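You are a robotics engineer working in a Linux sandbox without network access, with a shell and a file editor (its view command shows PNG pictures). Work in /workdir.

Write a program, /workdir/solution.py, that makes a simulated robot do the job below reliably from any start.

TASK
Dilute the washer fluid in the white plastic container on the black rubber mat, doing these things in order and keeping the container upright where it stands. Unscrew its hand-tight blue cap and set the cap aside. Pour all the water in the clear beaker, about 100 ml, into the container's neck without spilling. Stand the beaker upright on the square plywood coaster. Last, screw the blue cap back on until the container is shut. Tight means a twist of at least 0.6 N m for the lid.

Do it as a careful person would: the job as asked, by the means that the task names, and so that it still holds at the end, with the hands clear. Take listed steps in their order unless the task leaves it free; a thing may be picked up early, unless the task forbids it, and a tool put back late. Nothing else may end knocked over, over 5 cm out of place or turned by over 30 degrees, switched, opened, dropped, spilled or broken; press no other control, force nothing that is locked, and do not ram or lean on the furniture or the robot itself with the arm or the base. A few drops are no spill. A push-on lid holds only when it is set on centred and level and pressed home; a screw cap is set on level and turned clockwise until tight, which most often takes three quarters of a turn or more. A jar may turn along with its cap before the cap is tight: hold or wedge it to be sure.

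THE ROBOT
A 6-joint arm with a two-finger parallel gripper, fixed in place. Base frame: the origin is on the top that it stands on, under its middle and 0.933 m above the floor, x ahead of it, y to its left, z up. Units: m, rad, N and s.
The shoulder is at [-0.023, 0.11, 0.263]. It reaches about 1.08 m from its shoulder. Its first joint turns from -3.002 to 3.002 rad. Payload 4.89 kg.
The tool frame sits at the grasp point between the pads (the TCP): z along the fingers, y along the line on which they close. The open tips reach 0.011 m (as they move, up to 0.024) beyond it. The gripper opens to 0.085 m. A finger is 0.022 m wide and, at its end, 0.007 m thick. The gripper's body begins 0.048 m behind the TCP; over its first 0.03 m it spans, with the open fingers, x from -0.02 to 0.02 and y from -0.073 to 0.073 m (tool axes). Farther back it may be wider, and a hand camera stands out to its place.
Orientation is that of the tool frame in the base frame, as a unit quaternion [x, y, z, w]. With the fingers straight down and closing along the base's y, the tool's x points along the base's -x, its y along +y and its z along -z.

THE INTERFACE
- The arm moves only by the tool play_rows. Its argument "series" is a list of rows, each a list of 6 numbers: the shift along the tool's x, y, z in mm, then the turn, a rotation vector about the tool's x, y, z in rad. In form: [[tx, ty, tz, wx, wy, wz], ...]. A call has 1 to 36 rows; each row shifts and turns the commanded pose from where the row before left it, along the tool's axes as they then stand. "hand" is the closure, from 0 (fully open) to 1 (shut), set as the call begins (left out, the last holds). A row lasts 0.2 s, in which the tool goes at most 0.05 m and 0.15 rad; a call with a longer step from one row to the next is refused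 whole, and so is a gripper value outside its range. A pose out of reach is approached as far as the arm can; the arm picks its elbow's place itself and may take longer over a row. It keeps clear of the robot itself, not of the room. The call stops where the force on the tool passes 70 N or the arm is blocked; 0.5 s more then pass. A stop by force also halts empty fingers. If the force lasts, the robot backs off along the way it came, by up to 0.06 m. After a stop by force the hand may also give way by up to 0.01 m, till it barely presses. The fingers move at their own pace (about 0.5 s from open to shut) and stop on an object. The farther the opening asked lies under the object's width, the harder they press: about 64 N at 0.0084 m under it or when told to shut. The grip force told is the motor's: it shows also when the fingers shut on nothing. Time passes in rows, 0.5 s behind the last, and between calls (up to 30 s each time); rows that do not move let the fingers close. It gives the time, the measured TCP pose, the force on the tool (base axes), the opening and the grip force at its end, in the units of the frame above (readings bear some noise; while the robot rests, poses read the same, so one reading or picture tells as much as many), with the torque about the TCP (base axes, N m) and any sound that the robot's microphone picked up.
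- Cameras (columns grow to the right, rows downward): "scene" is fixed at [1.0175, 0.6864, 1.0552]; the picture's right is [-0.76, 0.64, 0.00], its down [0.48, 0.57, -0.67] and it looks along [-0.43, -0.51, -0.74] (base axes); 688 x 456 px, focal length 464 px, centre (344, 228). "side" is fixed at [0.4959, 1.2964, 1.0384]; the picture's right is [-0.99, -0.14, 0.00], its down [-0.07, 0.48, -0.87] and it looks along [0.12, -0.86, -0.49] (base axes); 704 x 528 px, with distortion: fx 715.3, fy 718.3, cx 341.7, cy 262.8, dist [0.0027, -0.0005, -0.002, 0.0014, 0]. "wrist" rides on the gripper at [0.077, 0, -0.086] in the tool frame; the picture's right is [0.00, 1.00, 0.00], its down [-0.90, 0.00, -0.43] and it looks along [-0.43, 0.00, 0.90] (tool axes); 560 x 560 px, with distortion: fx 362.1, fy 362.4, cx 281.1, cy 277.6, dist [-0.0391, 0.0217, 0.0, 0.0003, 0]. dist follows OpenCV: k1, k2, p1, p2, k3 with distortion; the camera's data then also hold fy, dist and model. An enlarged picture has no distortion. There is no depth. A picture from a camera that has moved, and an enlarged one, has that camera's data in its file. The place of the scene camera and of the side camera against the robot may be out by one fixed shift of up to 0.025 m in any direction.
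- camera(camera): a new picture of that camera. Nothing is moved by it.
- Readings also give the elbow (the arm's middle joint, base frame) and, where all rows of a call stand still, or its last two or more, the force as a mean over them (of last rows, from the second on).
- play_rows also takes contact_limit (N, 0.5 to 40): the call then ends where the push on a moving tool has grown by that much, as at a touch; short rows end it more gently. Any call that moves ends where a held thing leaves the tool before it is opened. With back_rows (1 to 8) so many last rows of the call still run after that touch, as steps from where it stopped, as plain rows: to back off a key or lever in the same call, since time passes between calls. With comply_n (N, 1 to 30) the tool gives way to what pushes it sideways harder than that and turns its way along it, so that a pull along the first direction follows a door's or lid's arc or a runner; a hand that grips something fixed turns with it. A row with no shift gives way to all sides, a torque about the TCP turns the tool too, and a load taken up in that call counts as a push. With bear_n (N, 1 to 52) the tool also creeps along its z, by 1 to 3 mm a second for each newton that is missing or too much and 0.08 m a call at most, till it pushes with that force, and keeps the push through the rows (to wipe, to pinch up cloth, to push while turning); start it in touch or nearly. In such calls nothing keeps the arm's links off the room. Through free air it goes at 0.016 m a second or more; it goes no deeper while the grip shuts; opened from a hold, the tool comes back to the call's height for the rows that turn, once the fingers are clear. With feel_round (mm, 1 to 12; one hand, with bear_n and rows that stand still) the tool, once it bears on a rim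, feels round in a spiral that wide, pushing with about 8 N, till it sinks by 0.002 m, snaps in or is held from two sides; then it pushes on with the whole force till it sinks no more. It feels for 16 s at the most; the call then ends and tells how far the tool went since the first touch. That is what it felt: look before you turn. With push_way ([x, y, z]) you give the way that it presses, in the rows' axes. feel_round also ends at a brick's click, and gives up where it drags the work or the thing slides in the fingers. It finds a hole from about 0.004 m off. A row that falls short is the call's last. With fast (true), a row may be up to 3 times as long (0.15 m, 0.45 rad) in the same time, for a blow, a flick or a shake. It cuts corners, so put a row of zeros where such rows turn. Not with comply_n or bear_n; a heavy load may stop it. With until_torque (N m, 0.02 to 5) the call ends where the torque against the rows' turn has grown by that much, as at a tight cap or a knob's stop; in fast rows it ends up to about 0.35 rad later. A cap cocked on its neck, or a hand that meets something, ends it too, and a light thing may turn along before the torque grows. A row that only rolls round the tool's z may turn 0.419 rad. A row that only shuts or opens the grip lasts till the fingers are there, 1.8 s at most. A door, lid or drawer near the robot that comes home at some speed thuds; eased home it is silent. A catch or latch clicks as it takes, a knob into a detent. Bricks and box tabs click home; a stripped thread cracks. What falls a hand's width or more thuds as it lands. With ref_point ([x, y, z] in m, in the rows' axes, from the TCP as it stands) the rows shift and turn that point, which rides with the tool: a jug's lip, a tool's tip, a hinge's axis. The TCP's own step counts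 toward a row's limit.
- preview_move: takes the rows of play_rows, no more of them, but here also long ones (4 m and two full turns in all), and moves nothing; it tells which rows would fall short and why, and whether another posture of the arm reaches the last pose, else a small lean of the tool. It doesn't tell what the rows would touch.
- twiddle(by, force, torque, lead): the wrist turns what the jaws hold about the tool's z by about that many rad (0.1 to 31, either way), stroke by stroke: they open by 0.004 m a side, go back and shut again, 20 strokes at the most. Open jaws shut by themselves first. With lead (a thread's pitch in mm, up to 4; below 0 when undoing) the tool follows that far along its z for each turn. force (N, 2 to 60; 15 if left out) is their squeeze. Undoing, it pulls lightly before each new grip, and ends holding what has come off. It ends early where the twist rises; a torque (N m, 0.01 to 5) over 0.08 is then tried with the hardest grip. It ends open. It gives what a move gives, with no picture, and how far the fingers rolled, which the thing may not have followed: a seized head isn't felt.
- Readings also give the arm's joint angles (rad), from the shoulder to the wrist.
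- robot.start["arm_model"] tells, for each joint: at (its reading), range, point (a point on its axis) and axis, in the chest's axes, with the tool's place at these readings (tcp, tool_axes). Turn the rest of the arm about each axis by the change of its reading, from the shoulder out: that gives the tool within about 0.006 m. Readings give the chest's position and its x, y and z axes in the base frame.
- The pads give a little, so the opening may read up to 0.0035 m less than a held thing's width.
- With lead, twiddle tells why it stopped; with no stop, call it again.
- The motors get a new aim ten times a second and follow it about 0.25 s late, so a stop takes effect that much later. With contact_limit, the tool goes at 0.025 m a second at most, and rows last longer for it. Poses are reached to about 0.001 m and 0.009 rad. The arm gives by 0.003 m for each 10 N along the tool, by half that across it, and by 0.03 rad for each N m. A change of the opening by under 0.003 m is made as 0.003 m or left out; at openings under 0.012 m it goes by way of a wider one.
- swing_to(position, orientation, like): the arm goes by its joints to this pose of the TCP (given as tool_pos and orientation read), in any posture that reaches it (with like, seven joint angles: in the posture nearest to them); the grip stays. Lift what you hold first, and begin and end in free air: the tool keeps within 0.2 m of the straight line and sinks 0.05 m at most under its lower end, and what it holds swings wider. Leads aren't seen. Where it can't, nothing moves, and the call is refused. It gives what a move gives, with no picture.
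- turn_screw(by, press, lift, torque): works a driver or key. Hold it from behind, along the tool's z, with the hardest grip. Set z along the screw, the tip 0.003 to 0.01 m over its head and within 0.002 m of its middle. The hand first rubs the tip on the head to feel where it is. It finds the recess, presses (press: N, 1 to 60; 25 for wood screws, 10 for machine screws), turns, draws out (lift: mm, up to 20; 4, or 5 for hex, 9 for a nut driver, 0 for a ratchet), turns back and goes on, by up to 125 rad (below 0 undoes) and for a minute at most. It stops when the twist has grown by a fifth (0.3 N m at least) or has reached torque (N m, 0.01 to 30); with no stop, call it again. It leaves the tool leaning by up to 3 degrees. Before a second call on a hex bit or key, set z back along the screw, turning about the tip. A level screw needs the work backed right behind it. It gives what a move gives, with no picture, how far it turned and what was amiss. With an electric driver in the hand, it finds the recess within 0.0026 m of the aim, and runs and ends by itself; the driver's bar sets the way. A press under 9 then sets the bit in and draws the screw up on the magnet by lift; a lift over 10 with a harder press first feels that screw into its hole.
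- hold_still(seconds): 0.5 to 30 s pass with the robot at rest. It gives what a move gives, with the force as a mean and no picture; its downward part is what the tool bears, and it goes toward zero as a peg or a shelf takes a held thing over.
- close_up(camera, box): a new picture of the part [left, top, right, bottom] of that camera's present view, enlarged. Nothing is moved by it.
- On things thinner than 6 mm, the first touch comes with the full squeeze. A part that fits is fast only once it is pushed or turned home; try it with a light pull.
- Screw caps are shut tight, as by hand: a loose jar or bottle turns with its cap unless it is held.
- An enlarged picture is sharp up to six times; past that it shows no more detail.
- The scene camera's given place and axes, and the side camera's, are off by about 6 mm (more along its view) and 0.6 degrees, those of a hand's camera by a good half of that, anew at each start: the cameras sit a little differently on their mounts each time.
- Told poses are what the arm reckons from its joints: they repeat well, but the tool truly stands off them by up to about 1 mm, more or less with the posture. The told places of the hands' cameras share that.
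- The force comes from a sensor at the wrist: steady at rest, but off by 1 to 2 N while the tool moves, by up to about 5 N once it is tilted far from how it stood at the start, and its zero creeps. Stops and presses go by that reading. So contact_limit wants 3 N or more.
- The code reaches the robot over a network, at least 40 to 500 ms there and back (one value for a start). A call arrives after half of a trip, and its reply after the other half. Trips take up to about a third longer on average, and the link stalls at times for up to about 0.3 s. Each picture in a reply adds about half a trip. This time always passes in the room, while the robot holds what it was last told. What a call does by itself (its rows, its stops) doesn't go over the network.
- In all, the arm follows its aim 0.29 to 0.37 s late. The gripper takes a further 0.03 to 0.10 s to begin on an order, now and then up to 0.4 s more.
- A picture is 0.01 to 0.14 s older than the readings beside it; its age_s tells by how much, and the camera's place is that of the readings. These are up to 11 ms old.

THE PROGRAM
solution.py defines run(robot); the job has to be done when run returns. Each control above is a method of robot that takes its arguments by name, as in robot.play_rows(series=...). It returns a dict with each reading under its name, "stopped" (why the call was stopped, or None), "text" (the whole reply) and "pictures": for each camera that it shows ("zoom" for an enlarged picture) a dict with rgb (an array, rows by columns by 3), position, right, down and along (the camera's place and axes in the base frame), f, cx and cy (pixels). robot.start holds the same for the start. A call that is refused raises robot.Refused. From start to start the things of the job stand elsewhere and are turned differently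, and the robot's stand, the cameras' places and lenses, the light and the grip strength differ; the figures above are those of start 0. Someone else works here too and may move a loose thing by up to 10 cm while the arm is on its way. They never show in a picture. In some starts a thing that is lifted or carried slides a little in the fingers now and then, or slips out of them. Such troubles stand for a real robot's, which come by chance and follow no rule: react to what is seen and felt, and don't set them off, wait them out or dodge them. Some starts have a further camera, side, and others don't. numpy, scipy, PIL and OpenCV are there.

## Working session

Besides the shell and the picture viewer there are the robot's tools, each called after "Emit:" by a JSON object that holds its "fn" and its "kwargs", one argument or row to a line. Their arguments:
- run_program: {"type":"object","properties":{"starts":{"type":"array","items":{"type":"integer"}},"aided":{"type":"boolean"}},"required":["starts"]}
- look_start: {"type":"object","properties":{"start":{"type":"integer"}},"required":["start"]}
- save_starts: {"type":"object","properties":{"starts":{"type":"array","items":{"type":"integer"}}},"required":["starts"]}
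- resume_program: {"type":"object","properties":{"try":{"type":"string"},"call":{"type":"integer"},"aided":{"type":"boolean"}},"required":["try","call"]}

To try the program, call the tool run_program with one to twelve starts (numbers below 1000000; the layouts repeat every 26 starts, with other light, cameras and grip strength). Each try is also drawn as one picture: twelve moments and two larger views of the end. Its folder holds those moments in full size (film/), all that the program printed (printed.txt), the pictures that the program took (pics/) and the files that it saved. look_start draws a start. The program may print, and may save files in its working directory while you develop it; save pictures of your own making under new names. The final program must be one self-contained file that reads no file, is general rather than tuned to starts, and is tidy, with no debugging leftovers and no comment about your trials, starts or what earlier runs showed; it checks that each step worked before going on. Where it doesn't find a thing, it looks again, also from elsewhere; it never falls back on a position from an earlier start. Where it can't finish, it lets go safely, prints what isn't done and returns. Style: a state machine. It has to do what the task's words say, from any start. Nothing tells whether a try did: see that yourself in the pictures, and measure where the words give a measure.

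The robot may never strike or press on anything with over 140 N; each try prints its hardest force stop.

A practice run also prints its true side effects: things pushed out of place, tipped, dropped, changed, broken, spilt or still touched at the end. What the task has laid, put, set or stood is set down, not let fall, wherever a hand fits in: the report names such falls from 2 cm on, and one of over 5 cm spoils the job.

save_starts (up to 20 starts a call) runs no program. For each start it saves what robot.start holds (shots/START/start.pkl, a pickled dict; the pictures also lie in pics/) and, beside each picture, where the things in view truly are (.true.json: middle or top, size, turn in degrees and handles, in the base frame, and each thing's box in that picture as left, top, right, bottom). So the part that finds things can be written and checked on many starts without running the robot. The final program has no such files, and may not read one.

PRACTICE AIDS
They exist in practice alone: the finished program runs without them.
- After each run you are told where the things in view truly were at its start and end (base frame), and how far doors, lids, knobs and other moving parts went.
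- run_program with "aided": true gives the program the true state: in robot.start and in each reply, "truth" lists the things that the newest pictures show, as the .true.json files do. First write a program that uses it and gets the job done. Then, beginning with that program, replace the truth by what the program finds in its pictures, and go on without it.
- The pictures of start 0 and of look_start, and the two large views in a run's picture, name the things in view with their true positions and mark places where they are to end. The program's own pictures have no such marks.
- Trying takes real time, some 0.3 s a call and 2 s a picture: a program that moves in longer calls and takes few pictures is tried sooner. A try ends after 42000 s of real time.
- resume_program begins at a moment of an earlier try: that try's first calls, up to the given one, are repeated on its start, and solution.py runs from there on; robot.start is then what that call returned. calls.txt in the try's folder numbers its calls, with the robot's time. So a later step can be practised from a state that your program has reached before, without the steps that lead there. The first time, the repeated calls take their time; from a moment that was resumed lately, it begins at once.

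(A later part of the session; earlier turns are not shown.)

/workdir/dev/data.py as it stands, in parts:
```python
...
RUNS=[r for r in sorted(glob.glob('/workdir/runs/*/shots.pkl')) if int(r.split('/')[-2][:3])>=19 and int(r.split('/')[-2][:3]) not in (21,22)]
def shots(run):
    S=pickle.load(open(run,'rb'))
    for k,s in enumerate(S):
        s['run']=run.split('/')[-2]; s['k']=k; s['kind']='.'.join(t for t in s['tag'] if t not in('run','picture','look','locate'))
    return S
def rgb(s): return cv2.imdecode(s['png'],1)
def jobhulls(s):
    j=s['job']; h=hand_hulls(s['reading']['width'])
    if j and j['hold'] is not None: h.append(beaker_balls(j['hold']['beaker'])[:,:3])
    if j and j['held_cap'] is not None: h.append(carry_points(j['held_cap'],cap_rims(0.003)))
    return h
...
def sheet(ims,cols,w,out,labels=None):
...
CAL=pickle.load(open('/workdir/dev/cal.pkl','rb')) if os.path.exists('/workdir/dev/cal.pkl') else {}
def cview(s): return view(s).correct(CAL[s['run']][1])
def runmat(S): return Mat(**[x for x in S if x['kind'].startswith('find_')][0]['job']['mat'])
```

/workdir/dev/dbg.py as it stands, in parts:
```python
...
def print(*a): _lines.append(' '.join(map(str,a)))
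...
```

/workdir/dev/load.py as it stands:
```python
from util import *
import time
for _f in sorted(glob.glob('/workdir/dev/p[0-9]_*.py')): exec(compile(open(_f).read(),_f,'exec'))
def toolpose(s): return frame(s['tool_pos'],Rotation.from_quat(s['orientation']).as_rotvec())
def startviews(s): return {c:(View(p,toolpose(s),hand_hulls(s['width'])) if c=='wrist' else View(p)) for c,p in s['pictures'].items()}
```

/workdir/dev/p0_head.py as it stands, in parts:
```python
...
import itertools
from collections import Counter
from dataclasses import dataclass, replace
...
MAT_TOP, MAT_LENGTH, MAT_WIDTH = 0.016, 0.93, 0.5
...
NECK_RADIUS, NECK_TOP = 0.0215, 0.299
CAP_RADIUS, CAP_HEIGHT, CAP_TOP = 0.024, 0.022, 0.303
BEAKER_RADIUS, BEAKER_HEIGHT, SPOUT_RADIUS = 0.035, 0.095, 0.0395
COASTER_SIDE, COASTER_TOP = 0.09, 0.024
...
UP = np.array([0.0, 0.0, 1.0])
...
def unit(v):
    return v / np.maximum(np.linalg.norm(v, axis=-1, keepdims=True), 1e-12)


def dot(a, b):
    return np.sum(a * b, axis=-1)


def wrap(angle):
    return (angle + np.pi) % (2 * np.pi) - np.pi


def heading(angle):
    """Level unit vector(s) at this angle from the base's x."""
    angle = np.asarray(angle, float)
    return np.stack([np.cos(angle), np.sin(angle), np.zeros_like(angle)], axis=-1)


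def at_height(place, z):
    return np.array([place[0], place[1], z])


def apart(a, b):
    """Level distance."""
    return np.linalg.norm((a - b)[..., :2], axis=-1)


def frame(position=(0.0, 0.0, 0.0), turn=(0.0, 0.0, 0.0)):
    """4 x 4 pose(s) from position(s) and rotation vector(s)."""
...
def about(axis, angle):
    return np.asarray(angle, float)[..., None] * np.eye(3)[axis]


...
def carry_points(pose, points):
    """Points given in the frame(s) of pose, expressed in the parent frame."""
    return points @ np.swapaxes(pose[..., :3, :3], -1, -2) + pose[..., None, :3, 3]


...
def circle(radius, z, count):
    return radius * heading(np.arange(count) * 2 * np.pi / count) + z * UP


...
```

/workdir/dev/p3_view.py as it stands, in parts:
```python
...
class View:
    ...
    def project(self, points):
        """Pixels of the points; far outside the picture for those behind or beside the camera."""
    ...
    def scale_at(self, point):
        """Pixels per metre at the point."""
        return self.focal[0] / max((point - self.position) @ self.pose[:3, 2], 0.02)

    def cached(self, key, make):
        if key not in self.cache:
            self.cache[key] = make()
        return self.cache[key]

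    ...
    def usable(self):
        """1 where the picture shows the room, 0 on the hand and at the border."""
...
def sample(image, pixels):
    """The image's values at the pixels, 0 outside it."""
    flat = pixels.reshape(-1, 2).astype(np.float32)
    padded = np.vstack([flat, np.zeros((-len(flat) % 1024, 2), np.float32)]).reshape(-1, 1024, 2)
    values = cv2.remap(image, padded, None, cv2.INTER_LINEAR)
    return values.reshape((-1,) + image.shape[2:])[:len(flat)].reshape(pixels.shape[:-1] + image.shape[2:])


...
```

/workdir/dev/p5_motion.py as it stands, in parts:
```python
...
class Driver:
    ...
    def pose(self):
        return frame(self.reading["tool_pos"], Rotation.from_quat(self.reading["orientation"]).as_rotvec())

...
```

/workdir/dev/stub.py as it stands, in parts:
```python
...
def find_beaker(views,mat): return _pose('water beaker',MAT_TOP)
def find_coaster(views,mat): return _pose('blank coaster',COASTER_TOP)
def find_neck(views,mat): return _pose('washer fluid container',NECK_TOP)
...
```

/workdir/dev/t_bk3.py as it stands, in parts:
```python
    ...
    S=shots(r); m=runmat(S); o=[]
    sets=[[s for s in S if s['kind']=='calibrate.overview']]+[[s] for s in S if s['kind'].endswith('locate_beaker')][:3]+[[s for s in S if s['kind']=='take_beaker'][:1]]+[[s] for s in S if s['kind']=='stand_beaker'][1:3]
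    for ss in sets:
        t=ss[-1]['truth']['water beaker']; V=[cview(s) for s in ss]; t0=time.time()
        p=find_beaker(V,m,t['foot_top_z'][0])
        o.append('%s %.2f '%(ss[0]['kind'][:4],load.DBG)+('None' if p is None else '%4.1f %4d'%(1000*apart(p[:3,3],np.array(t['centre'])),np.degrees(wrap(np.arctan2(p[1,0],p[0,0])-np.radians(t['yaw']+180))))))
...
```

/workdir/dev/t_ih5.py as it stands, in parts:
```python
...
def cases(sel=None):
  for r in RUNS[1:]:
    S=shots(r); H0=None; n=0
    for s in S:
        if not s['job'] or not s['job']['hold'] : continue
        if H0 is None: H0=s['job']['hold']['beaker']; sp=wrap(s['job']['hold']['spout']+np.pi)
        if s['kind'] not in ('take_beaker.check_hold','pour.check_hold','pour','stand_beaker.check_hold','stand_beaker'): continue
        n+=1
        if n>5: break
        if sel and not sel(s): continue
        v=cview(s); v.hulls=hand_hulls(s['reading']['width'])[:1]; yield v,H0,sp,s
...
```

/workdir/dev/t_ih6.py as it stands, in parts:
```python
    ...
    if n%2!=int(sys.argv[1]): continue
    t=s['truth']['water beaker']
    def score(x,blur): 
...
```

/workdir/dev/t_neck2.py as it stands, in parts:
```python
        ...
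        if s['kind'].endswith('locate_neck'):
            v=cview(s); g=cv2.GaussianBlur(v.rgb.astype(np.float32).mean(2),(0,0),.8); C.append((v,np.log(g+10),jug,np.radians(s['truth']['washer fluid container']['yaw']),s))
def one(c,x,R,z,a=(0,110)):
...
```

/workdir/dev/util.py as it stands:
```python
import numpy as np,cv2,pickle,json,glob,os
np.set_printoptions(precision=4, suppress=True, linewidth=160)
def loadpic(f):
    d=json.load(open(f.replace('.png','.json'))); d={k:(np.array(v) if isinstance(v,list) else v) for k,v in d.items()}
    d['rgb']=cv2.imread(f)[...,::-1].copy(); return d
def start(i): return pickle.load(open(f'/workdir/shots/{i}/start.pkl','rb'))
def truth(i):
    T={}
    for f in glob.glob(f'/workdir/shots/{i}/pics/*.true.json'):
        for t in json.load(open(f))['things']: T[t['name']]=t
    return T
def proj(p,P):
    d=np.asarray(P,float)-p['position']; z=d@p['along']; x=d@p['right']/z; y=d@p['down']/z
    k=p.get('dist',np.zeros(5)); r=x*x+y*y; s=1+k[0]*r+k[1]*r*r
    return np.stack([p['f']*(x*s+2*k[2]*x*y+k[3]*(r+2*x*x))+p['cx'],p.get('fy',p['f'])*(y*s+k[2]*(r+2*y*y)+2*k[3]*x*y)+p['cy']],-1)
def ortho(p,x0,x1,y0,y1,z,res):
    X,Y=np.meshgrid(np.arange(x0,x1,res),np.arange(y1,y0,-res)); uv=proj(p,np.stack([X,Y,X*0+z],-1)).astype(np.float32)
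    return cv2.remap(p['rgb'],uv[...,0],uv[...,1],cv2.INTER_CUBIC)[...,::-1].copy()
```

```bash
cd /workdir/dev; mv p4_find.py old/p4_trace.py; mv p4_glass.py old/p4_glass_a.py; cat > p4_find.py <<'E'


def climb(score, starts, steps):
    """The best parameters near any of the starts, by a pattern search, and their score."""
    moves = np.array(list(itertools.product((0, -1, 1), repeat=len(steps)))) * steps
    for scale in (1, 1, 1, 0.5, 0.5, 0.25, 0.25):
        tries = starts[:, None] + scale * moves
        scores = score(tries.reshape(-1, len(steps))).reshape(len(starts), -1)
        starts = tries[np.arange(len(starts)), scores.argmax(axis=1)]
    return starts[scores.max(axis=1).argmax()], scores.max()


def leaders(score, grid, count):
    return grid[np.argsort(-score(grid))[:count]]


def standing(x, z):
    """Upright poses at height z from rows of (x, y, yaw)."""
    return frame(np.column_stack([x[:, :2], np.full(len(x), z)]), about(2, x[:, 2]))


def eyes(view, poses):
    """The camera's place in the frame of each pose."""
    return np.einsum("nij,ni->nj", poses[:, :3, :3], view.position - poses[:, :3, 3])[:, None]


def evidence(views, poses, middle, match, chance):
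    """For each pose, how far the views that show it match it better than by chance, summed."""
    total = np.zeros(len(poses))
    for view in views:
        pixels = view.project(poses[:, :3, 3] + middle * UP)
        shown = np.all(np.abs(pixels - view.centre) < 1.1 * view.centre, axis=1)
        if shown.any():
            total[shown] += np.maximum(match(view, poses[shown]) - chance, 0.0)
    return total


@dataclass(frozen=True)
class Solid:
    """A flat-topped thing that is known by its outline; its frame sits in the middle of its top.

    `shade` makes the layer, from red, green and blue, in which it is brighter than its ground.
    """
    edge: np.ndarray
    normals: np.ndarray
    height: float
    shade: Callable
    yaws: tuple = (0.0,)
    far_weight: float = 1.0

    def match(self, view, poses, blur):
        """How clearly the picture shows the outline at each pose, from 0 to 1; blur is in m."""
        scale = view.scale_at(np.median(poses[:, :3, 3], axis=0))
        pixels = max(round(2 * blur * scale) / 2, 1.0)
        layer = view.cached((self.shade, pixels), lambda: cv2.GaussianBlur(
            self.shade(*np.moveaxis(view.rgb.astype(np.float32), -1, 0)), (0, 0), 0.8 * pixels))
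        near = dot(eyes(view, poses) - self.edge, self.normals) > 0
        edge = self.edge - self.height * near[..., None] * UP
        inside, outside = (view.project(carry_points(poses, edge + out * self.normals * pixels / scale))
                           for out in (-1.3, 1.3))
        weights = np.where(near, 1.0, self.far_weight)
        shown = weights * sample(view.usable, inside) * sample(view.usable, outside)
        fall = np.tanh(sample(layer, inside) - sample(layer, outside))
        return dot(shown, fall) / np.maximum(shown.sum(axis=1), 0.7 * weights.sum(axis=1))

    def find(self, views, mat, z):
        """Pose of the top of the thing, which is at this height over the mat; or None."""
        def score(blur):
            return lambda x: evidence(views, standing(x, z), 0.0, lambda view, poses: self.match(view, poses, blur), 0.2)

        grid = np.array([(x, y, yaw) for x, y, _ in mat.grid(0.007, 0.0) for yaw in self.yaws])
        turn = self.yaws[-1] / 10
        rough, _ = climb(score(0.002), leaders(score(0.004), grid, 20), [0.002, 0.002, turn])
        fine, best = climb(score(0.0006), rough[None], [0.0006, 0.0006, turn / 3])
        global DBG; DBG=best+0.2
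        return standing(fine[None], z)[0] if best > 0.25 else None


def rounded_square(side, rounding):
    """Points on the edge of a square with rounded corners, and the normals there."""
    rays = circle(1.0, 0.0, 40)
    square = side / 2 * rays / np.abs(rays).max(axis=1, keepdims=True)
    core = np.clip(square, rounding - side / 2, side / 2 - rounding)
    return core + rounding * unit(square - core), unit(square - core)


ROUND = circle(1.0, 0.0, 32)
CAP = Solid((CAP_RADIUS - 0.0003) * ROUND - 0.001 * UP, ROUND, CAP_HEIGHT - 0.001,
            lambda red, green, blue: 5 * (blue - np.maximum(red, 0.8 * green)) / (blue + 50))
NECK = Solid(0.0204 * ROUND - 0.0125 * UP, ROUND, 0.0,
             lambda red, green, blue: -3 * np.log(red + green + blue + 30), far_weight=0.3)
COASTER = Solid(*rounded_square(COASTER_SIDE, 0.012), COASTER_TOP - MAT_TOP,
                lambda red, green, blue: 6 * (red - blue) / (red + 60), tuple(np.radians(np.arange(0, 90, 15))))


def cap_in_hand(view, held):
    """The pose of the held cap as the picture shows it, or None. It can slide along the pads."""
    def poses(x):
        return frame(x) @ held

    def score(blur):
        return lambda x: CAP.match(view, view.tool @ poses(x), blur) - 8 * np.linalg.norm(x, axis=1)

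    grid = np.mgrid[-0.012:0.0121:0.002, 0:1, -0.014:0.0141:0.002].reshape(3, -1).T
    rough, _ = climb(score(0.001), leaders(score(0.002), grid, 5), [0.001, 0.0, 0.001])
    fine, best = climb(score(0.0004), rough[None], [0.0004, 0.0, 0.0004])
    global DBG; DBG=best
    return poses(fine) if best > 0.25 else None


def fit_mount(views, top):
    """The error of the wrist camera's mount and the place of the cap's top, from views of the cap.

    Gives None if too few of the views show the cap, or if they disagree.
    """
    sightings = []
    for view in views:
        def score(blur):
            return lambda x: CAP.match(view, frame(x), blur)

        grid = top + np.mgrid[-0.024:0.0241:0.004, -0.024:0.0241:0.004, 0:1].reshape(3, -1).T
        along = view.pose[:3, :3]
        rough, _ = climb(score(0.0015), leaders(score(0.003), grid, 3), [0.002, 0.002, 0.003])
        shift, best = climb(lambda x: score(0.0005)(rough + x @ along.T), np.zeros((1, 3)), [0.0005, 0.0005, 0.002])
        place = rough + along @ shift - CAP_HEIGHT / 4 * UP
        if best > 0.5 and sample(view.usable, view.project(place + 1.2 * CAP_RADIUS * ROUND)).mean() > 0.8:
            sightings.append((view.told, (place - view.position) @ along))

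    def misfits(x):
        rows = []
        for told, seen in sightings:
            camera = told @ frame(x[:3], x[3:6])
            expected = (np.array([x[6], x[7], CAP_TOP - CAP_HEIGHT / 4]) - camera[:3, 3]) @ camera[:3, :3]
            distance = np.linalg.norm(expected)
            rows += [*(unit(seen) * distance - expected) / (0.0004 + 0.001 * distance),
                     (np.linalg.norm(seen) - distance) / (0.06 * distance)]
        return np.array(rows)

    if len(sightings) < 4:
        return None
    fit = optimize.least_squares(lambda x: np.concatenate([misfits(x), x[:3] / 0.004, x[3:6] / 0.006]),
                                 np.append(np.zeros(6), top[:2]), loss="soft_l1", x_scale=0.001)
    global DBG; DBG=len(sightings),np.abs(misfits(fit.x)).max(),np.abs(misfits(fit.x)).mean()
    return (fit.x[:6], at_height(fit.x[6:], CAP_TOP)) if np.abs(misfits(fit.x)).mean() < 1.5 else None
E
sed -i 's/^from collections import Counter/from collections import Counter\nfrom collections.abc import Callable/' p0_head.py
cat > t_cal2.py <<'E'
from data import *
import load
for r in RUNS[1:]:
    S=shots(r); ss=[s for s in S if s['kind'].startswith('calibrate')]; V=[view(s) for s in ss]; m=runmat(S); t0=time.time()
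    p=CAP.find(V[:1],m,CAP_TOP); b=load.DBG; true=np.array(ss[-1]['truth']['lid']['centre'])
    e,top=fit_mount(V,p[:3,3]); d=e-CAL[S[0]['run']][0]
    print(S[0]['run'],'%.2f'%b,(p[:2,3]-true[:2]).round(4)*1000,np.round(load.DBG,2),'dt',(d[:3]*1000).round(1),'dr',np.degrees(d[3:]).round(2),'jug',((top-true)[:2]*1000).round(1),'%.1fs'%(time.time()-t0))
E
python3 t_cal2.py
```

```text
020_start0 0.68 [-5.1  1.6] [7.   0.46 0.19] dt [ 0.1  0.8 -0.3] dr [ 0.13 -0.02 -0.03] jug [-1.  1.] 1.1s
020_start1 0.70 [-0.3 -0.6] [6.   0.62 0.2 ] dt [ 0.2  0.3 -1.3] dr [-0.06  0.04  0.02] jug [1.6 0.8] 1.2s
020_start10 0.71 [1.7 4.5] [7.   0.72 0.19] dt [0.  1.  0.2] dr [ 0.17  0.03 -0.13] jug [0.4 1.7] 1.1s
020_start13 0.84 [ 4.6 -2.1] [7.   0.45 0.18] dt [-0.3  0.9  0.1] dr [ 0.15 -0.01  0.07] jug [0.9 0.2] 1.1s
020_start2 0.81 [-0.8 -3.6] [7.   0.52 0.16] dt [-0.  -0.1 -0.7] dr [-0.05 -0.02 -0.  ] jug [-1.   0.5] 0.9s
020_start3 0.68 [-2.9 -2.5] [8.   0.53 0.17] dt [-0.3  0.4  0.2] dr [0.05 0.02 0.03] jug [-0.3  1.2] 0.9s
023_start11 0.73 [-3.5 -1.5] [8.   0.54 0.16] dt [ 0.4  1.1 -0.4] dr [ 0.13 -0.06 -0.03] jug [-1.   0.1] 1.1s
023_start12 0.82 [-2.1  1.2] [7.   0.42 0.18] dt [-0.3 -0.  -0.6] dr [-0.07  0.03  0.01] jug [-1.6  0.4] 1.1s
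023_start13 0.84 [ 4.7 -2. ] [7.   0.41 0.14] dt [-0.1  0.8 -0.2] dr [ 0.08 -0.03  0.03] jug [0.8 0.3] 1.1s
023_start14 0.73 [3.4 0.4] [7.   0.55 0.17] dt [ 0.1  0.5 -0.2] dr [ 0.06 -0.02 -0.08] jug [1.6 0.2] 1.4s
023_start15 0.74 [-4.5  0.4] [6.   0.63 0.23] dt [ 0.2  1.  -0. ] dr [ 0.14 -0.02 -0.01] jug [ 0.7 -0.9] 1.1s
023_start16 0.66 [-1.1 -1.2] [6.   0.88 0.27] dt [-0.1  0.1 -0.1] dr [ 0.01 -0.01 -0.02] jug [-0.3 -0.9] 1.0s
023_start17 0.74 [-5.3 -2.2] [7.   0.65 0.22] dt [-0.2  0.5  0.1] dr [ 0.08 -0.    0.08] jug [-2.3 -0.9] 1.2s
023_start4 0.63 [0.8 1.4] [7.   0.68 0.18] dt [-0.5  1.1  0.4] dr [0.22 0.06 0.1 ] jug [ 0.2 -1.6] 1.2s
023_start5 0.79 [-3.5  0.8] [7.   0.46 0.15] dt [-0.6  0.4 -0.6] dr [0.01 0.07 0.08] jug [-2.1 -1.1] 1.1s
023_start6 0.81 [-1.  -1.5] [7.   0.67 0.17] dt [-0.   0.7 -0.4] dr [ 0.07 -0.01  0.03] jug [ 1.1 -1.2] 1.0s
023_start8 0.72 [-2.8  0.3] [6.   0.5  0.14] dt [ 0.3  0.6 -0.3] dr [ 0.05 -0.03  0.02] jug [-0.1  2.2] 1.1s
023_start9 0.79 [ 0.4 -4.2] [7.   0.34 0.14] dt [-0.1  0.6 -0.2] dr [0.06 0.02 0.01] jug [ 0.6 -1.9] 1.2s
```

```bash
cd /workdir/dev; cat > p4_glass.py <<'E'


def line_layers(view, blur):
    """Layers that tell, by direction, how clearly an edge and a thin dark line run through each pixel."""
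    def make():
        level = np.log(view.rgb.astype(np.float32) + 10)
        dy, dx = np.gradient(cv2.GaussianBlur(level, (0, 0), 0.9), axis=(0, 1))
        xx, xy, yy = (cv2.GaussianBlur(dot(a, b), (0, 0), 0.8) for a, b in ((dx, dx), (dx, dy), (dy, dy)))
        edge = np.dstack([xx - yy, 2 * xy]) / (xx + yy + 4 * np.percentile(xx + yy, 30) + 1e-6)[..., None]
        grey = cv2.GaussianBlur(level.mean(axis=2), (0, 0), 1.2)
        xx, xy, yy = (cv2.Sobel(grey, -1, 2 - k, k) for k in range(3))
        line = np.dstack([xx - yy, 2 * xy, xx + yy])
        size = np.linalg.norm(line, axis=2, keepdims=True)
        line /= size + 3 * np.percentile(size, 30) + 1e-6
        return np.dstack([edge, line[..., :2] * np.clip(2 * line[..., 2:], 0, 1)]) * view.usable[..., None]
    return view.cached(("lines", blur), lambda: cv2.GaussianBlur(view.cached("lines", make), (0, 0), blur))


def along_curves(view, curves, blur):
    """For each piece of these polylines, how well an edge and a dark line of the picture follow it."""
    pixels = view.project(curves)
    x, y = np.moveaxis(unit(np.diff(pixels, axis=-2)), -1, 0)
    values = sample(line_layers(view, blur), (pixels[..., 1:, :] + pixels[..., :-1, :]) / 2)
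    return values[..., ::2] * (y * y - x * x)[..., None] - values[..., 1::2] * (2 * x * y)[..., None]


def beaker_lines(view, poses, blur, spout=None, pieces=32):
    """How well the picture follows the foot, the sides and the rim of a beaker at each pose.

    The rim is given by quarters, the two near ones first, as an edge and as a dark line.
    """
    radius, rounding = BEAKER_RADIUS - 0.001, 0.0047
    eye = eyes(view, poses)
    facing = np.arctan2(eye[..., 1], eye[..., 0])
    half = np.arccos(radius / np.maximum(np.linalg.norm(eye[..., :2], axis=-1), radius))
    outward = heading(facing + half * np.linspace(-1, 1, 15))
    core = (radius - rounding) * outward + rounding * UP
    sight = eye - core
    foot = core + rounding * unit(np.abs(sight[..., 2:]) * outward
                                  - np.maximum(dot(sight, outward) - rounding, 0)[..., None] * UP)
    left, right = (foot[:, [end]] + np.linspace(0.1, 1, 10)[:, None] * (0.085 * UP - 0.0013 * outward[:, [end]])
                   for end in (0, -1))
    body = along_curves(view, carry_points(poses, np.hstack([left[:, ::-1], foot, right])), blur)[..., 0]
    share = np.linspace(0, 2, pieces // 2 + 1)
    bearings = facing + np.hstack([half * (share - 1), half + (np.pi - half) * share[1:]])
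    bulge = 0.0 if spout is None else 0.0038 * np.clip(1 - np.abs(wrap(bearings - spout))[..., None] / 0.53, 0, 1) ** 1.8
    rim = (radius + 0.0003 + bulge) * heading(bearings) + BEAKER_HEIGHT * UP
    quarters = along_curves(view, carry_points(poses, rim), blur).reshape(len(poses), 4, -1, 2).mean(axis=2)
    return body[:, 10:-10].mean(axis=1), (body[:, :10] + body[:, -10:]).mean(axis=1) / 2, quarters


def find_beaker(views, mat, z=MAT_TOP):
    """Pose of the foot of the beaker that stands at this height, x toward the spout; or None."""
    def score(blur, **shape):
        def match(view, poses):
            foot, sides, rim = beaker_lines(view, poses, blur, **shape)
            weaker_half = np.sort(rim[..., 0], axis=1)[:, :2].mean(axis=1)
            return 0.15 * foot + 0.15 * sides + 0.5 * rim[..., 1].mean(axis=1) + 0.2 * weaker_half
        return lambda x: evidence(views, standing(x, z), BEAKER_HEIGHT / 2, match, 0.2)

    place, best = climb(score(1.3), leaders(score(1.6), mat.grid(0.004, 0.06) * [1, 1, 0], 40), [0.0015, 0.0015, 0.0])
    turns = place + about(2, np.radians(np.arange(0, 360, 10)))
    fine, _ = climb(score(0.8, spout=0.0, pieces=96), turns, [0.0004, 0.0004, 0.05])
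    global DBG; DBG=best+0.2
    return standing(fine[None], z)[0] if best > 0.13 else None


def beaker_in_hand(view, hold):
    """The hold as the picture shows it, or None. The beaker can slide along the pads and pivot on them."""
    def poses(x):
        """Rows of x: shift of the foot, and how far the rim is shifted ahead."""
        return hold.beaker @ frame(x[:, :3], about(1, (x[:, 3] - x[:, 0]) / BEAKER_HEIGHT))

    def score(blur):
        def match(x):
            beakers = view.tool @ poses(x)
            foot, sides, rim = beaker_lines(view, beakers, blur, hold.spout)
            near, far = rim.sum(axis=2).reshape(-1, 2, 2).mean(axis=2).T
            # The far half of the rim counts only as far as it stands apart from the near half.
            opening = np.clip((eyes(view, beakers)[:, 0, 2] - BEAKER_HEIGHT) / 0.01, 0, 1)
            slide = np.sqrt(((x[:, 3] - x[:, 0]) / 0.02) ** 2 + (x[:, 3] / 0.015) ** 2 + (x[:, 2] / 0.04) ** 2 + 0.05)
            return (foot + 1.7 * sides + near + opening * far) / 4.7 - 0.15 * slide
        return match

    grid = np.mgrid[-0.03:0.0301:0.003, 0:1, -0.044:0.0081:0.0013, -0.016:0.0161:0.004].reshape(4, -1).T
    rough, _ = climb(score(2.0), leaders(score(2.5), grid, 30), [0.0015, 0.0, 0.0007, 0.002])
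    fine, best = climb(score(1.4), rough[None], [0.001, 0.0005, 0.0005, 0.001])
    global DBG; DBG=best,fine
    return replace(hold, beaker=poses(fine[None])[0]) if best > 0.3 else None
E
python3 - <<'E'
s=open('/workdir/dev/p4_find.py').read()
s=s.replace("    moves = np.array(list(itertools.product((0, -1, 1), repeat=len(steps)))) * steps\n","    moves = np.array(list(itertools.product(*[(0, -step, step) if step else (0,) for step in steps])))\n")
open('/workdir/dev/p4_find.py','w').write(s)
E
python3 - <<'E'
from data import *
C={}
for r in RUNS[1:]:
    S=shots(r); V=[view(s) for s in S if s['kind'].startswith('calibrate')]
    e,top=fit_mount(V,CAP.find(V[:1],runmat(S),CAP_TOP)[:3,3]); C[S[0]['run']]=(top,e)
pickle.dump(C,open('cal.pkl','wb'))
E
cat > t_all.py <<'E'
from data import *
import load,sys
out=[]
for r in RUNS[1:][int(sys.argv[1])::2]:
    S=shots(r); m=runmat(S)
    for s in S[3:]:
        if s['kind'] in('pour.check_hold','stand_beaker.check_hold'): continue
        v=cview(s); T=s['truth']; j=s['job']
        def rec(name,f,t,z,rad):
            t0=time.time(); p=f(); dt=time.time()-t0
            if t is None: out.append((name,s['run'],s['k'],s['kind'],load.DBG,None,0,0,dt)); return
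            true=at_height(t['centre'],z); vis=sample(v.usable,v.project(true+rad)).mean()
            out.append((name,s['run'],s['k'],s['kind'],load.DBG,None if p is None else apart(p[:3,3],true),vis,0 if p is None else np.degrees(wrap(np.arctan2(p[1,0],p[0,0])-np.radians(t['yaw']+180))),dt))
        b=T.get('water beaker'); up=b and b['tilt']<2 and b['foot_top_z'][0]<0.026
        z=b['foot_top_z'][0] if up else MAT_TOP
        rec('beaker',lambda:find_beaker([v],m,z),b if up else None,z,np.vstack([circle(.035,0,8),circle(.035,.095,8)]))
        rec('coaster',lambda:COASTER.find([v],m,COASTER_TOP),T.get('blank coaster'),COASTER_TOP,circle(.05,0,16))
        l=T.get('lid'); on=l and j['held_cap'] is None and l['centre'][2]>0.28; off=l and j['held_cap'] is None and l['centre'][2]<0.03
        rec('cap_on',lambda:CAP.find([v],m,CAP_TOP),l if on else None,CAP_TOP,circle(.026,-.01,16))
        if not on:
            rec('cap_off',lambda:CAP.find([v],m,MAT_TOP+CAP_HEIGHT),l if off else None,0.038,circle(.026,-.01,16))
            rec('neck',lambda:NECK.find([v],m,NECK_TOP),T['washer fluid container'],NECK_TOP,circle(.022,-.012,16))
pickle.dump(out,open(f'/tmp/all{sys.argv[1]}.pkl','wb'))
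E
export OMP_NUM_THREADS=1; time (python3 t_all.py 0 & python3 t_all.py 1; wait)
```

```text
Still running in the background as job /tmp/bash_jobs.1000/c3f0f3c06133 (pid 4084).
```

```bash
cd /workdir/dev; cat /tmp/bash_jobs.1000/c3f0f3c06133/stderr; cat > t_all2.py <<'E'
import pickle,numpy as np
np.set_printoptions(precision=2,suppress=True,linewidth=200)
D=sum((pickle.load(open(f'/tmp/all{k}.pkl','rb')) for k in (0,1)),[])
for name in ('beaker','coaster','cap_on','cap_off','neck'):
    d=[x for x in D if x[0]==name]
    good=[x for x in d if x[5] is not None and x[5]<0.012]
    print('==',name,len(d),'found',len(good),'err p50/p95/max',np.percentile([x[5]*1000 for x in good],[50,95,100]),'score p0/p5/p50 full',np.percentile([x[4] for x in good if x[6]>.95],[0,5,50]),'time max %.1f'%max(x[8] for x in d))
    print(' missed:',[(x[1][4:],x[2],x[3][:14],round(x[4],2),round(float(x[6]),2)) for x in d if x[6]>0.8 and (x[5] is None or x[5]>=0.012)])
    false=sorted([x for x in d if (x[5] is not None and x[5]>=0.012) or (x[5] is None and x[6]==0)],key=lambda x:-x[4])
    print(' false:',[(x[1][4:],x[2],x[3][:14],round(float(x[4]),2),x[5] and round(float(x[5]),3)) for x in false[:12]])
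    print(' rough:',[(x[1][4:],x[2],x[3][:14],round(float(x[4]),2),round(float(x[5])*1000,1),round(float(x[6]),2)) for x in sorted(good,key=lambda x:-x[5])[:6]])
E
python3 t_all2.py | sed 's/np.float64//g'
```

```text
real	10m44.312s
user	18m31.380s
sys	1m49.329s
== beaker 574 found 173 err p50/p95/max [2.36 4.61 6.24] score p0/p5/p50 full [0.34 0.38 0.51] time max 2.5
 missed: [('start0', 3, 'calibrate', (0.46), 1.0), ('start0', 5, 'calibrate.over', (0.46), 1.0), ('start0', 7, 'calibrate', (0.49), 1.0), ('start0', 9, 'calibrate', (0.31), 0.81), ('start0', 20, 'take_beaker', (0.38), 1.0), ('start10', 8, 'calibrate', (0.4), 1.0), ('start10', 19, 'take_beaker', (0.36), 1.0), ('start10', 20, 'take_beaker', (0.28), 1.0), ('start2', 3, 'calibrate', (0.5), 1.0), ('start11', 19, 'take_beaker', (0.24), 1.0), ('start13', 19, 'take_beaker', (0.2), 1.0), ('start13', 27, 'stand_beaker', (0.31), 1.0), ('start15', 4, 'calibrate.over', (0.2), 1.0), ('start15', 19, 'take_beaker', (0.23), 1.0), ('start17', 3, 'calibrate', (0.48), 1.0), ('start17', 8, 'calibrate', (0.38), 0.81), ('start5', 19, 'take_beaker', (0.3), 1.0), ('start8', 3, 'calibrate', (0.56), 1.0), ('start8', 19, 'take_beaker', (0.23), 1.0), ('start1', 3, 'calibrate', (0.53), 1.0), ('start1', 8, 'calibrate', (0.48), 1.0), ('start1', 28, 'stand_beaker', (0.3), 1.0), ('start13', 20, 'take_beaker', (0.2), 1.0), ('start12', 19, 'take_beaker', (0.2), 1.0), ('start14', 3, 'calibrate', (0.44), 0.88), ('start4', 3, 'calibrate', (0.53), 1.0), ('start4', 8, 'calibrate', (0.47), 1.0), ('start4', 19, 'take_beaker', (0.27), 1.0), ('start6', 3, 'calibrate', (0.48), 1.0), ('start6', 7, 'calibrate', (0.4), 0.81), ('start6', 19, 'take_beaker', (0.31), 1.0), ('start9', 3, 'calibrate', (0.49), 0.81), ('start9', 7, 'calibrate', (0.43), 0.8), ('start9',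 8, 'calibrate', (0.53), 1.0)]
 false: [('start8', 3, 'calibrate', 0.56, 0.5), ('start1', 3, 'calibrate', 0.53, 0.551), ('start4', 3, 'calibrate', 0.53, 0.494), ('start14', 8, 'calibrate', 0.53, 0.659), ('start9', 8, 'calibrate', 0.53, 0.631), ('start16', 7, 'calibrate', 0.51, 0.511), ('start2', 3, 'calibrate', 0.5, 0.375), ('start0', 7, 'calibrate', 0.49, 0.31), ('start15', 7, 'calibrate', 0.49, 0.251), ('start5', 3, 'calibrate', 0.49, 0.386), ('start9', 3, 'calibrate', 0.49, 0.593), ('start1', 8, 'calibrate', 0.48, 0.677)]
 rough: [('start10', 35, 'tighten.reach_', 0.4, 6.2, 0.85), ('start16', 3, 'calibrate', 0.48, 5.5, 1.0), ('start17', 4, 'calibrate.over', 0.43, 5.4, 1.0), ('start1', 5, 'calibrate.over', 0.41, 5.3, 1.0), ('start16', 13, 'find_things.lo', 0.52, 4.9, 1.0), ('start16', 34, 'tighten.reach_', 0.44, 4.8, 1.0)]
== coaster 574 found 173 err p50/p95/max [1.99 4.51 7.11] score p0/p5/p50 full [0.45 0.46 0.56] time max 2.5
 missed: [('start0', 19, 'take_beaker', (0.33), 1.0), ('start10', 4, 'calibrate.over', (0.4), 1.0), ('start10', 7, 'calibrate', (0.43), 0.94), ('start10', 8, 'calibrate', (0.42), 1.0), ('start10', 9, 'calibrate', (0.35), 1.0), ('start10', 13, 'find_things.lo', (0.37), 1.0), ('start10', 25, 'stand_beaker.l', (0.34), 1.0), ('start10', 28, 'stand_beaker', (0.34), 1.0), ('start10', 29, 'stand_beaker', (0.36), 1.0), ('start10', 35, 'tighten.reach_', (0.39), 1.0), ('start2', 19, 'take_beaker', (0.39), 1.0), ('start2', 20, 'take_beaker', (0.29), 1.0), ('start2', 28, 'stand_beaker', (0.4), 1.0), ('start2', 35, 'tighten.reach_', (0.44), 1.0), ('start11', 17, 'take_beaker.lo', (0.44), 1.0), ('start11', 24, 'stand_beaker.l', (0.45), 1.0), ('start11', 27, 'stand_beaker', (0.33), 1.0), ('start11', 28, 'stand_beaker', (0.4), 1.0), ('start11', 34, 'tighten.reach_',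 (0.36), 1.0), ('start13', 9, 'calibrate', (0.4), 1.0), ('start13', 24, 'stand_beaker.l', (0.44), 1.0), ('start13', 27, 'stand_beaker', (0.35), 1.0), ('start13', 28, 'stand_beaker', (0.42), 1.0), ('start13', 34, 'tighten.reach_', (0.4), 1.0), ('start17', 4, 'calibrate.over', (0.41), 1.0), ('start17', 27, 'stand_beaker', (0.37), 1.0), ('start17', 28, 'stand_beaker', (0.43), 1.0), ('start5', 18, 'take_beaker', (0.39), 1.0), ('start5', 20, 'take_beaker.ch', (0.4), 0.81), ('start5', 27, 'stand_beaker', (0.4), 1.0), ('start8', 27, 'stand_beaker', (0.41), 1.0), ('start8', 28, 'stand_beaker', (0.44), 1.0), ('start1', 4, 'calibrate.over', (0.44), 1.0), ('start1', 25, 'stand_beaker.l', (0.39), 1.0), ('start1', 28, 'stand_beaker', (0.29), 1.0), ('start1', 29, 'stand_beaker', (0.4), 1.0), ('start13', 9, 'calibrate', (0.4), 1.0), ('start13', 25, 'stand_beaker.l', (0.43), 1.0), ('start13', 28, 'stand_beaker', (0.33), 1.0), ('start13', 29, 'stand_beaker', (0.41), 1.0), ('start13', 37, 'tighten.reach_', (0.4), 1.0), ('start3', 28, 'stand_beaker', (0.43), 1.0), ('start12', 27, 'stand_beaker', (0.33), 1.0), ('start12', 28, 'stand_beaker', (0.38), 1.0), ('start14', 27, 'stand_beaker', (0.32), 1.0), ('start14', 28, 'stand_beaker', (0.4), 1.0), ('start16', 27, 'stand_beaker', (0.41), 1.0), ('start16', 28, 'stand_beaker', (0.41), 1.0), ('start16', 29, 'fetch_cap', (0.41), 0.88), ('start16', 34, 'tighten.reach_', (0.44), 1.0), ('start4', 27, 'stand_beaker', (0.34), 1.0), ('start4', 28, 'stand_beaker', (0.42), 1.0), ('start6', 27, 'stand_beaker', (0.37), 1.0), ('start9', 27, 'stand_beaker', (0.32), 1.0)]
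 false: [('start13', 30, 'fetch_cap', 0.34, None), ('start6', 7, 'calibrate', 0.3, None), ('start16', 35, 'tighten', 0.3, None), ('start4', 35, 'tighten', 0.28, None), ('start5', 35, 'tighten', 0.28, None), ('start15', 8, 'calibrate', 0.28, None), ('start0', 8, 'calibrate', 0.28, None), ('start15', 18, 'take_beaker', 0.28, None), ('start6', 18, 'take_beaker', 0.28, None), ('start2', 36, 'tighten', 0.27, None), ('start15', 17, 'take_beaker.lo', 0.27, None), ('start5', 34, 'tighten.reach_', 0.27, None)]
 rough: [('start1', 3, 'calibrate', 0.5, 7.1, 0.94), ('start6', 17, 'take_beaker.lo', 0.53, 5.8, 1.0), ('start9', 9, 'calibrate', 0.53, 5.7, 0.56), ('start8', 4, 'calibrate.over', 0.59, 5.3, 1.0), ('start9', 3, 'calibrate', 0.58, 5.2, 0.62), ('start1', 7, 'calibrate', 0.49, 5.2, 1.0)]
== cap_on 574 found 176 err p50/p95/max [1.58 2.61 4.17] score p0/p5/p50 full [0.64 0.67 0.79] time max 0.4
 missed: []
 false: [('start5', 21, 'pour.locate_ne', 0.46, None), ('start1', 18, 'take_beaker.lo', 0.36, None), ('start17', 21, 'pour.locate_ne', 0.36, None), ('start9', 12, 'find_things.lo', 0.35, None), ('start12', 5, 'calibrate.over', 0.35, None), ('start4', 12, 'find_things.lo', 0.34, None), ('start0', 18, 'take_beaker.lo', 0.34, None), ('start5', 32, 'set_cap_on.loc', 0.33, None), ('start11', 12, 'find_things.lo', 0.33, None), ('start10', 22, 'pour.locate_ne', 0.33, None), ('start0', 12, 'find_things.lo', 0.33, None), ('start6', 17, 'take_beaker.lo', 0.33, None)]
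 rough: [('start1', 4, 'calibrate.over', 0.72, 4.2, 1.0), ('start6', 34, 'tighten.reach_', 0.86, 3.1, 1.0), ('start17', 3, 'calibrate', 0.74, 3.0, 1.0), ('start8', 4, 'calibrate.over', 0.71, 3.0, 0.62), ('start5', 34, 'tighten.reach_', 0.79, 2.9, 1.0), ('start4', 34, 'tighten.reach_', 0.79, 2.9, 1.0)]
== cap_off 328 found 62 err p50/p95/max [1.72 3.62 4.1 ] score p0/p5/p50 full [0.52 0.62 0.76] time max 0.4
 missed: [('start3', 20, 'take_beaker', (0.2), 1.0), ('start14', 21, 'pour.locate_ne', (0.22), 1.0), ('start6', 19, 'take_beaker', (0.35), 1.0), ('start9', 35, 'fetch_cap', (0.2), 1.0)]
 false: [('start2', 15, 'unscrew.check_', 0.43, None), ('start13', 15, 'unscrew.check_', 0.43, None), ('start13', 23, 'pour', 0.42, None), ('start12', 21, 'pour.locate_ne', 0.36, None), ('start0', 22, 'pour.locate_ne', 0.36, None), ('start2', 22, 'pour.locate_ne', 0.35, None), ('start17', 23, 'pour', 0.35, None), ('start15', 22, 'take_beaker.lo', 0.35, None), ('start6', 32, 'set_cap_on.loc', 0.35, None), ('start10', 33, 'set_cap_on.loc', 0.35, None), ('start11', 21, 'pour.locate_ne', 0.34, None), ('start2', 34, 'set_cap_on.che', 0.34, None)]
 rough: [('start6', 18, 'take_beaker', 0.54, 4.1, 1.0), ('start8', 23, 'pour', 0.54, 4.0, 0.44), ('start5', 21, 'pour.locate_ne', 0.7, 3.6, 1.0), ('start3', 19, 'take_beaker', 0.58, 3.6, 1.0), ('start5', 29, 'fetch_cap', 0.76, 3.5, 1.0), ('start5', 30, 'fetch_cap.reac', 0.81, 3.1, 1.0)]
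== neck 328 found 55 err p50/p95/max [1.64 2.57 3.68] score p0/p5/p50 full [0.66 0.7  0.78] time max 0.3
 missed: [('start10', 19, 'take_beaker', (0.36), 1.0)]
 false: [('start6', 23, 'pour', 0.47, 0.324), ('start5', 23, 'pour', 0.43, None), ('start4', 17, 'take_beaker.lo', 0.38, None), ('start8', 29, 'fetch_cap', 0.36, None), ('start15', 28, 'take_beaker.lo', 0.32, None), ('start9', 29, 'fetch_cap', 0.32, None), ('start0', 18, 'take_beaker.lo', 0.32, None), ('start9', 23, 'pour', 0.31, None), ('start6', 20, 'take_beaker.ch', 0.3, None), ('start16', 29, 'fetch_cap', 0.3, None), ('start9', 17, 'take_beaker.lo', 0.29, None), ('start13', 30, 'fetch_cap', 0.29, None)]
 rough: [('start10', 22, 'pour.locate_ne', 0.77, 3.7, 1.0), ('start8', 21, 'pour.locate_ne', 0.78, 2.7, 1.0), ('start17', 21, 'pour.locate_ne', 0.8, 2.6, 1.0), ('start5', 33, 'set_cap_on.che', 0.93, 2.5, 0.49), ('start17', 33, 'set_cap_on.che', 0.92, 2.5, 0.44), ('start17', 32, 'set_cap_on.loc', 0.78, 2.4, 1.0)]
```

```bash
cd /workdir/dev; cat > t_co.py <<'E'
from data import *
import load
ims=[]
for r in ('020_start10','023_start11','023_start13','023_start4'):
    S=shots(f'/workdir/runs/{r}/shots.pkl')
    for s in [[s for s in S if s['kind']==k][i] for k,i in (('find_things.locate_coaster',0),('stand_beaker.locate_coaster',0),('stand_beaker',0))]:
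        v=cview(s); t=s['truth']['blank coaster']; P=frame(at_height(t['centre'],COASTER_TOP),about(2,np.radians(t['yaw']))); c=P[:3,3]
        h=int(v.scale_at(c)*0.08); p=v.project(c)
        im=cv2.getRectSubPix(v.rgb,(2*h,2*h),tuple(map(float,p))); im=cv2.resize(im,(400,400),interpolation=cv2.INTER_CUBIC)
        near=dot(eyes(v,P[None])[0]-COASTER.edge,COASTER.normals)>0
        for q in (v.project(carry_points(P,COASTER.edge-0.008*near[:,None]*UP))-p+h)*200/h: cv2.circle(im,tuple(np.round(q).astype(int).tolist()),1,(255,0,0),-1)
        ims.append(im)
sheet(ims,3,400,'/tmp/a.png')
E
python3 t_co.py
```

```text
(no output)
```

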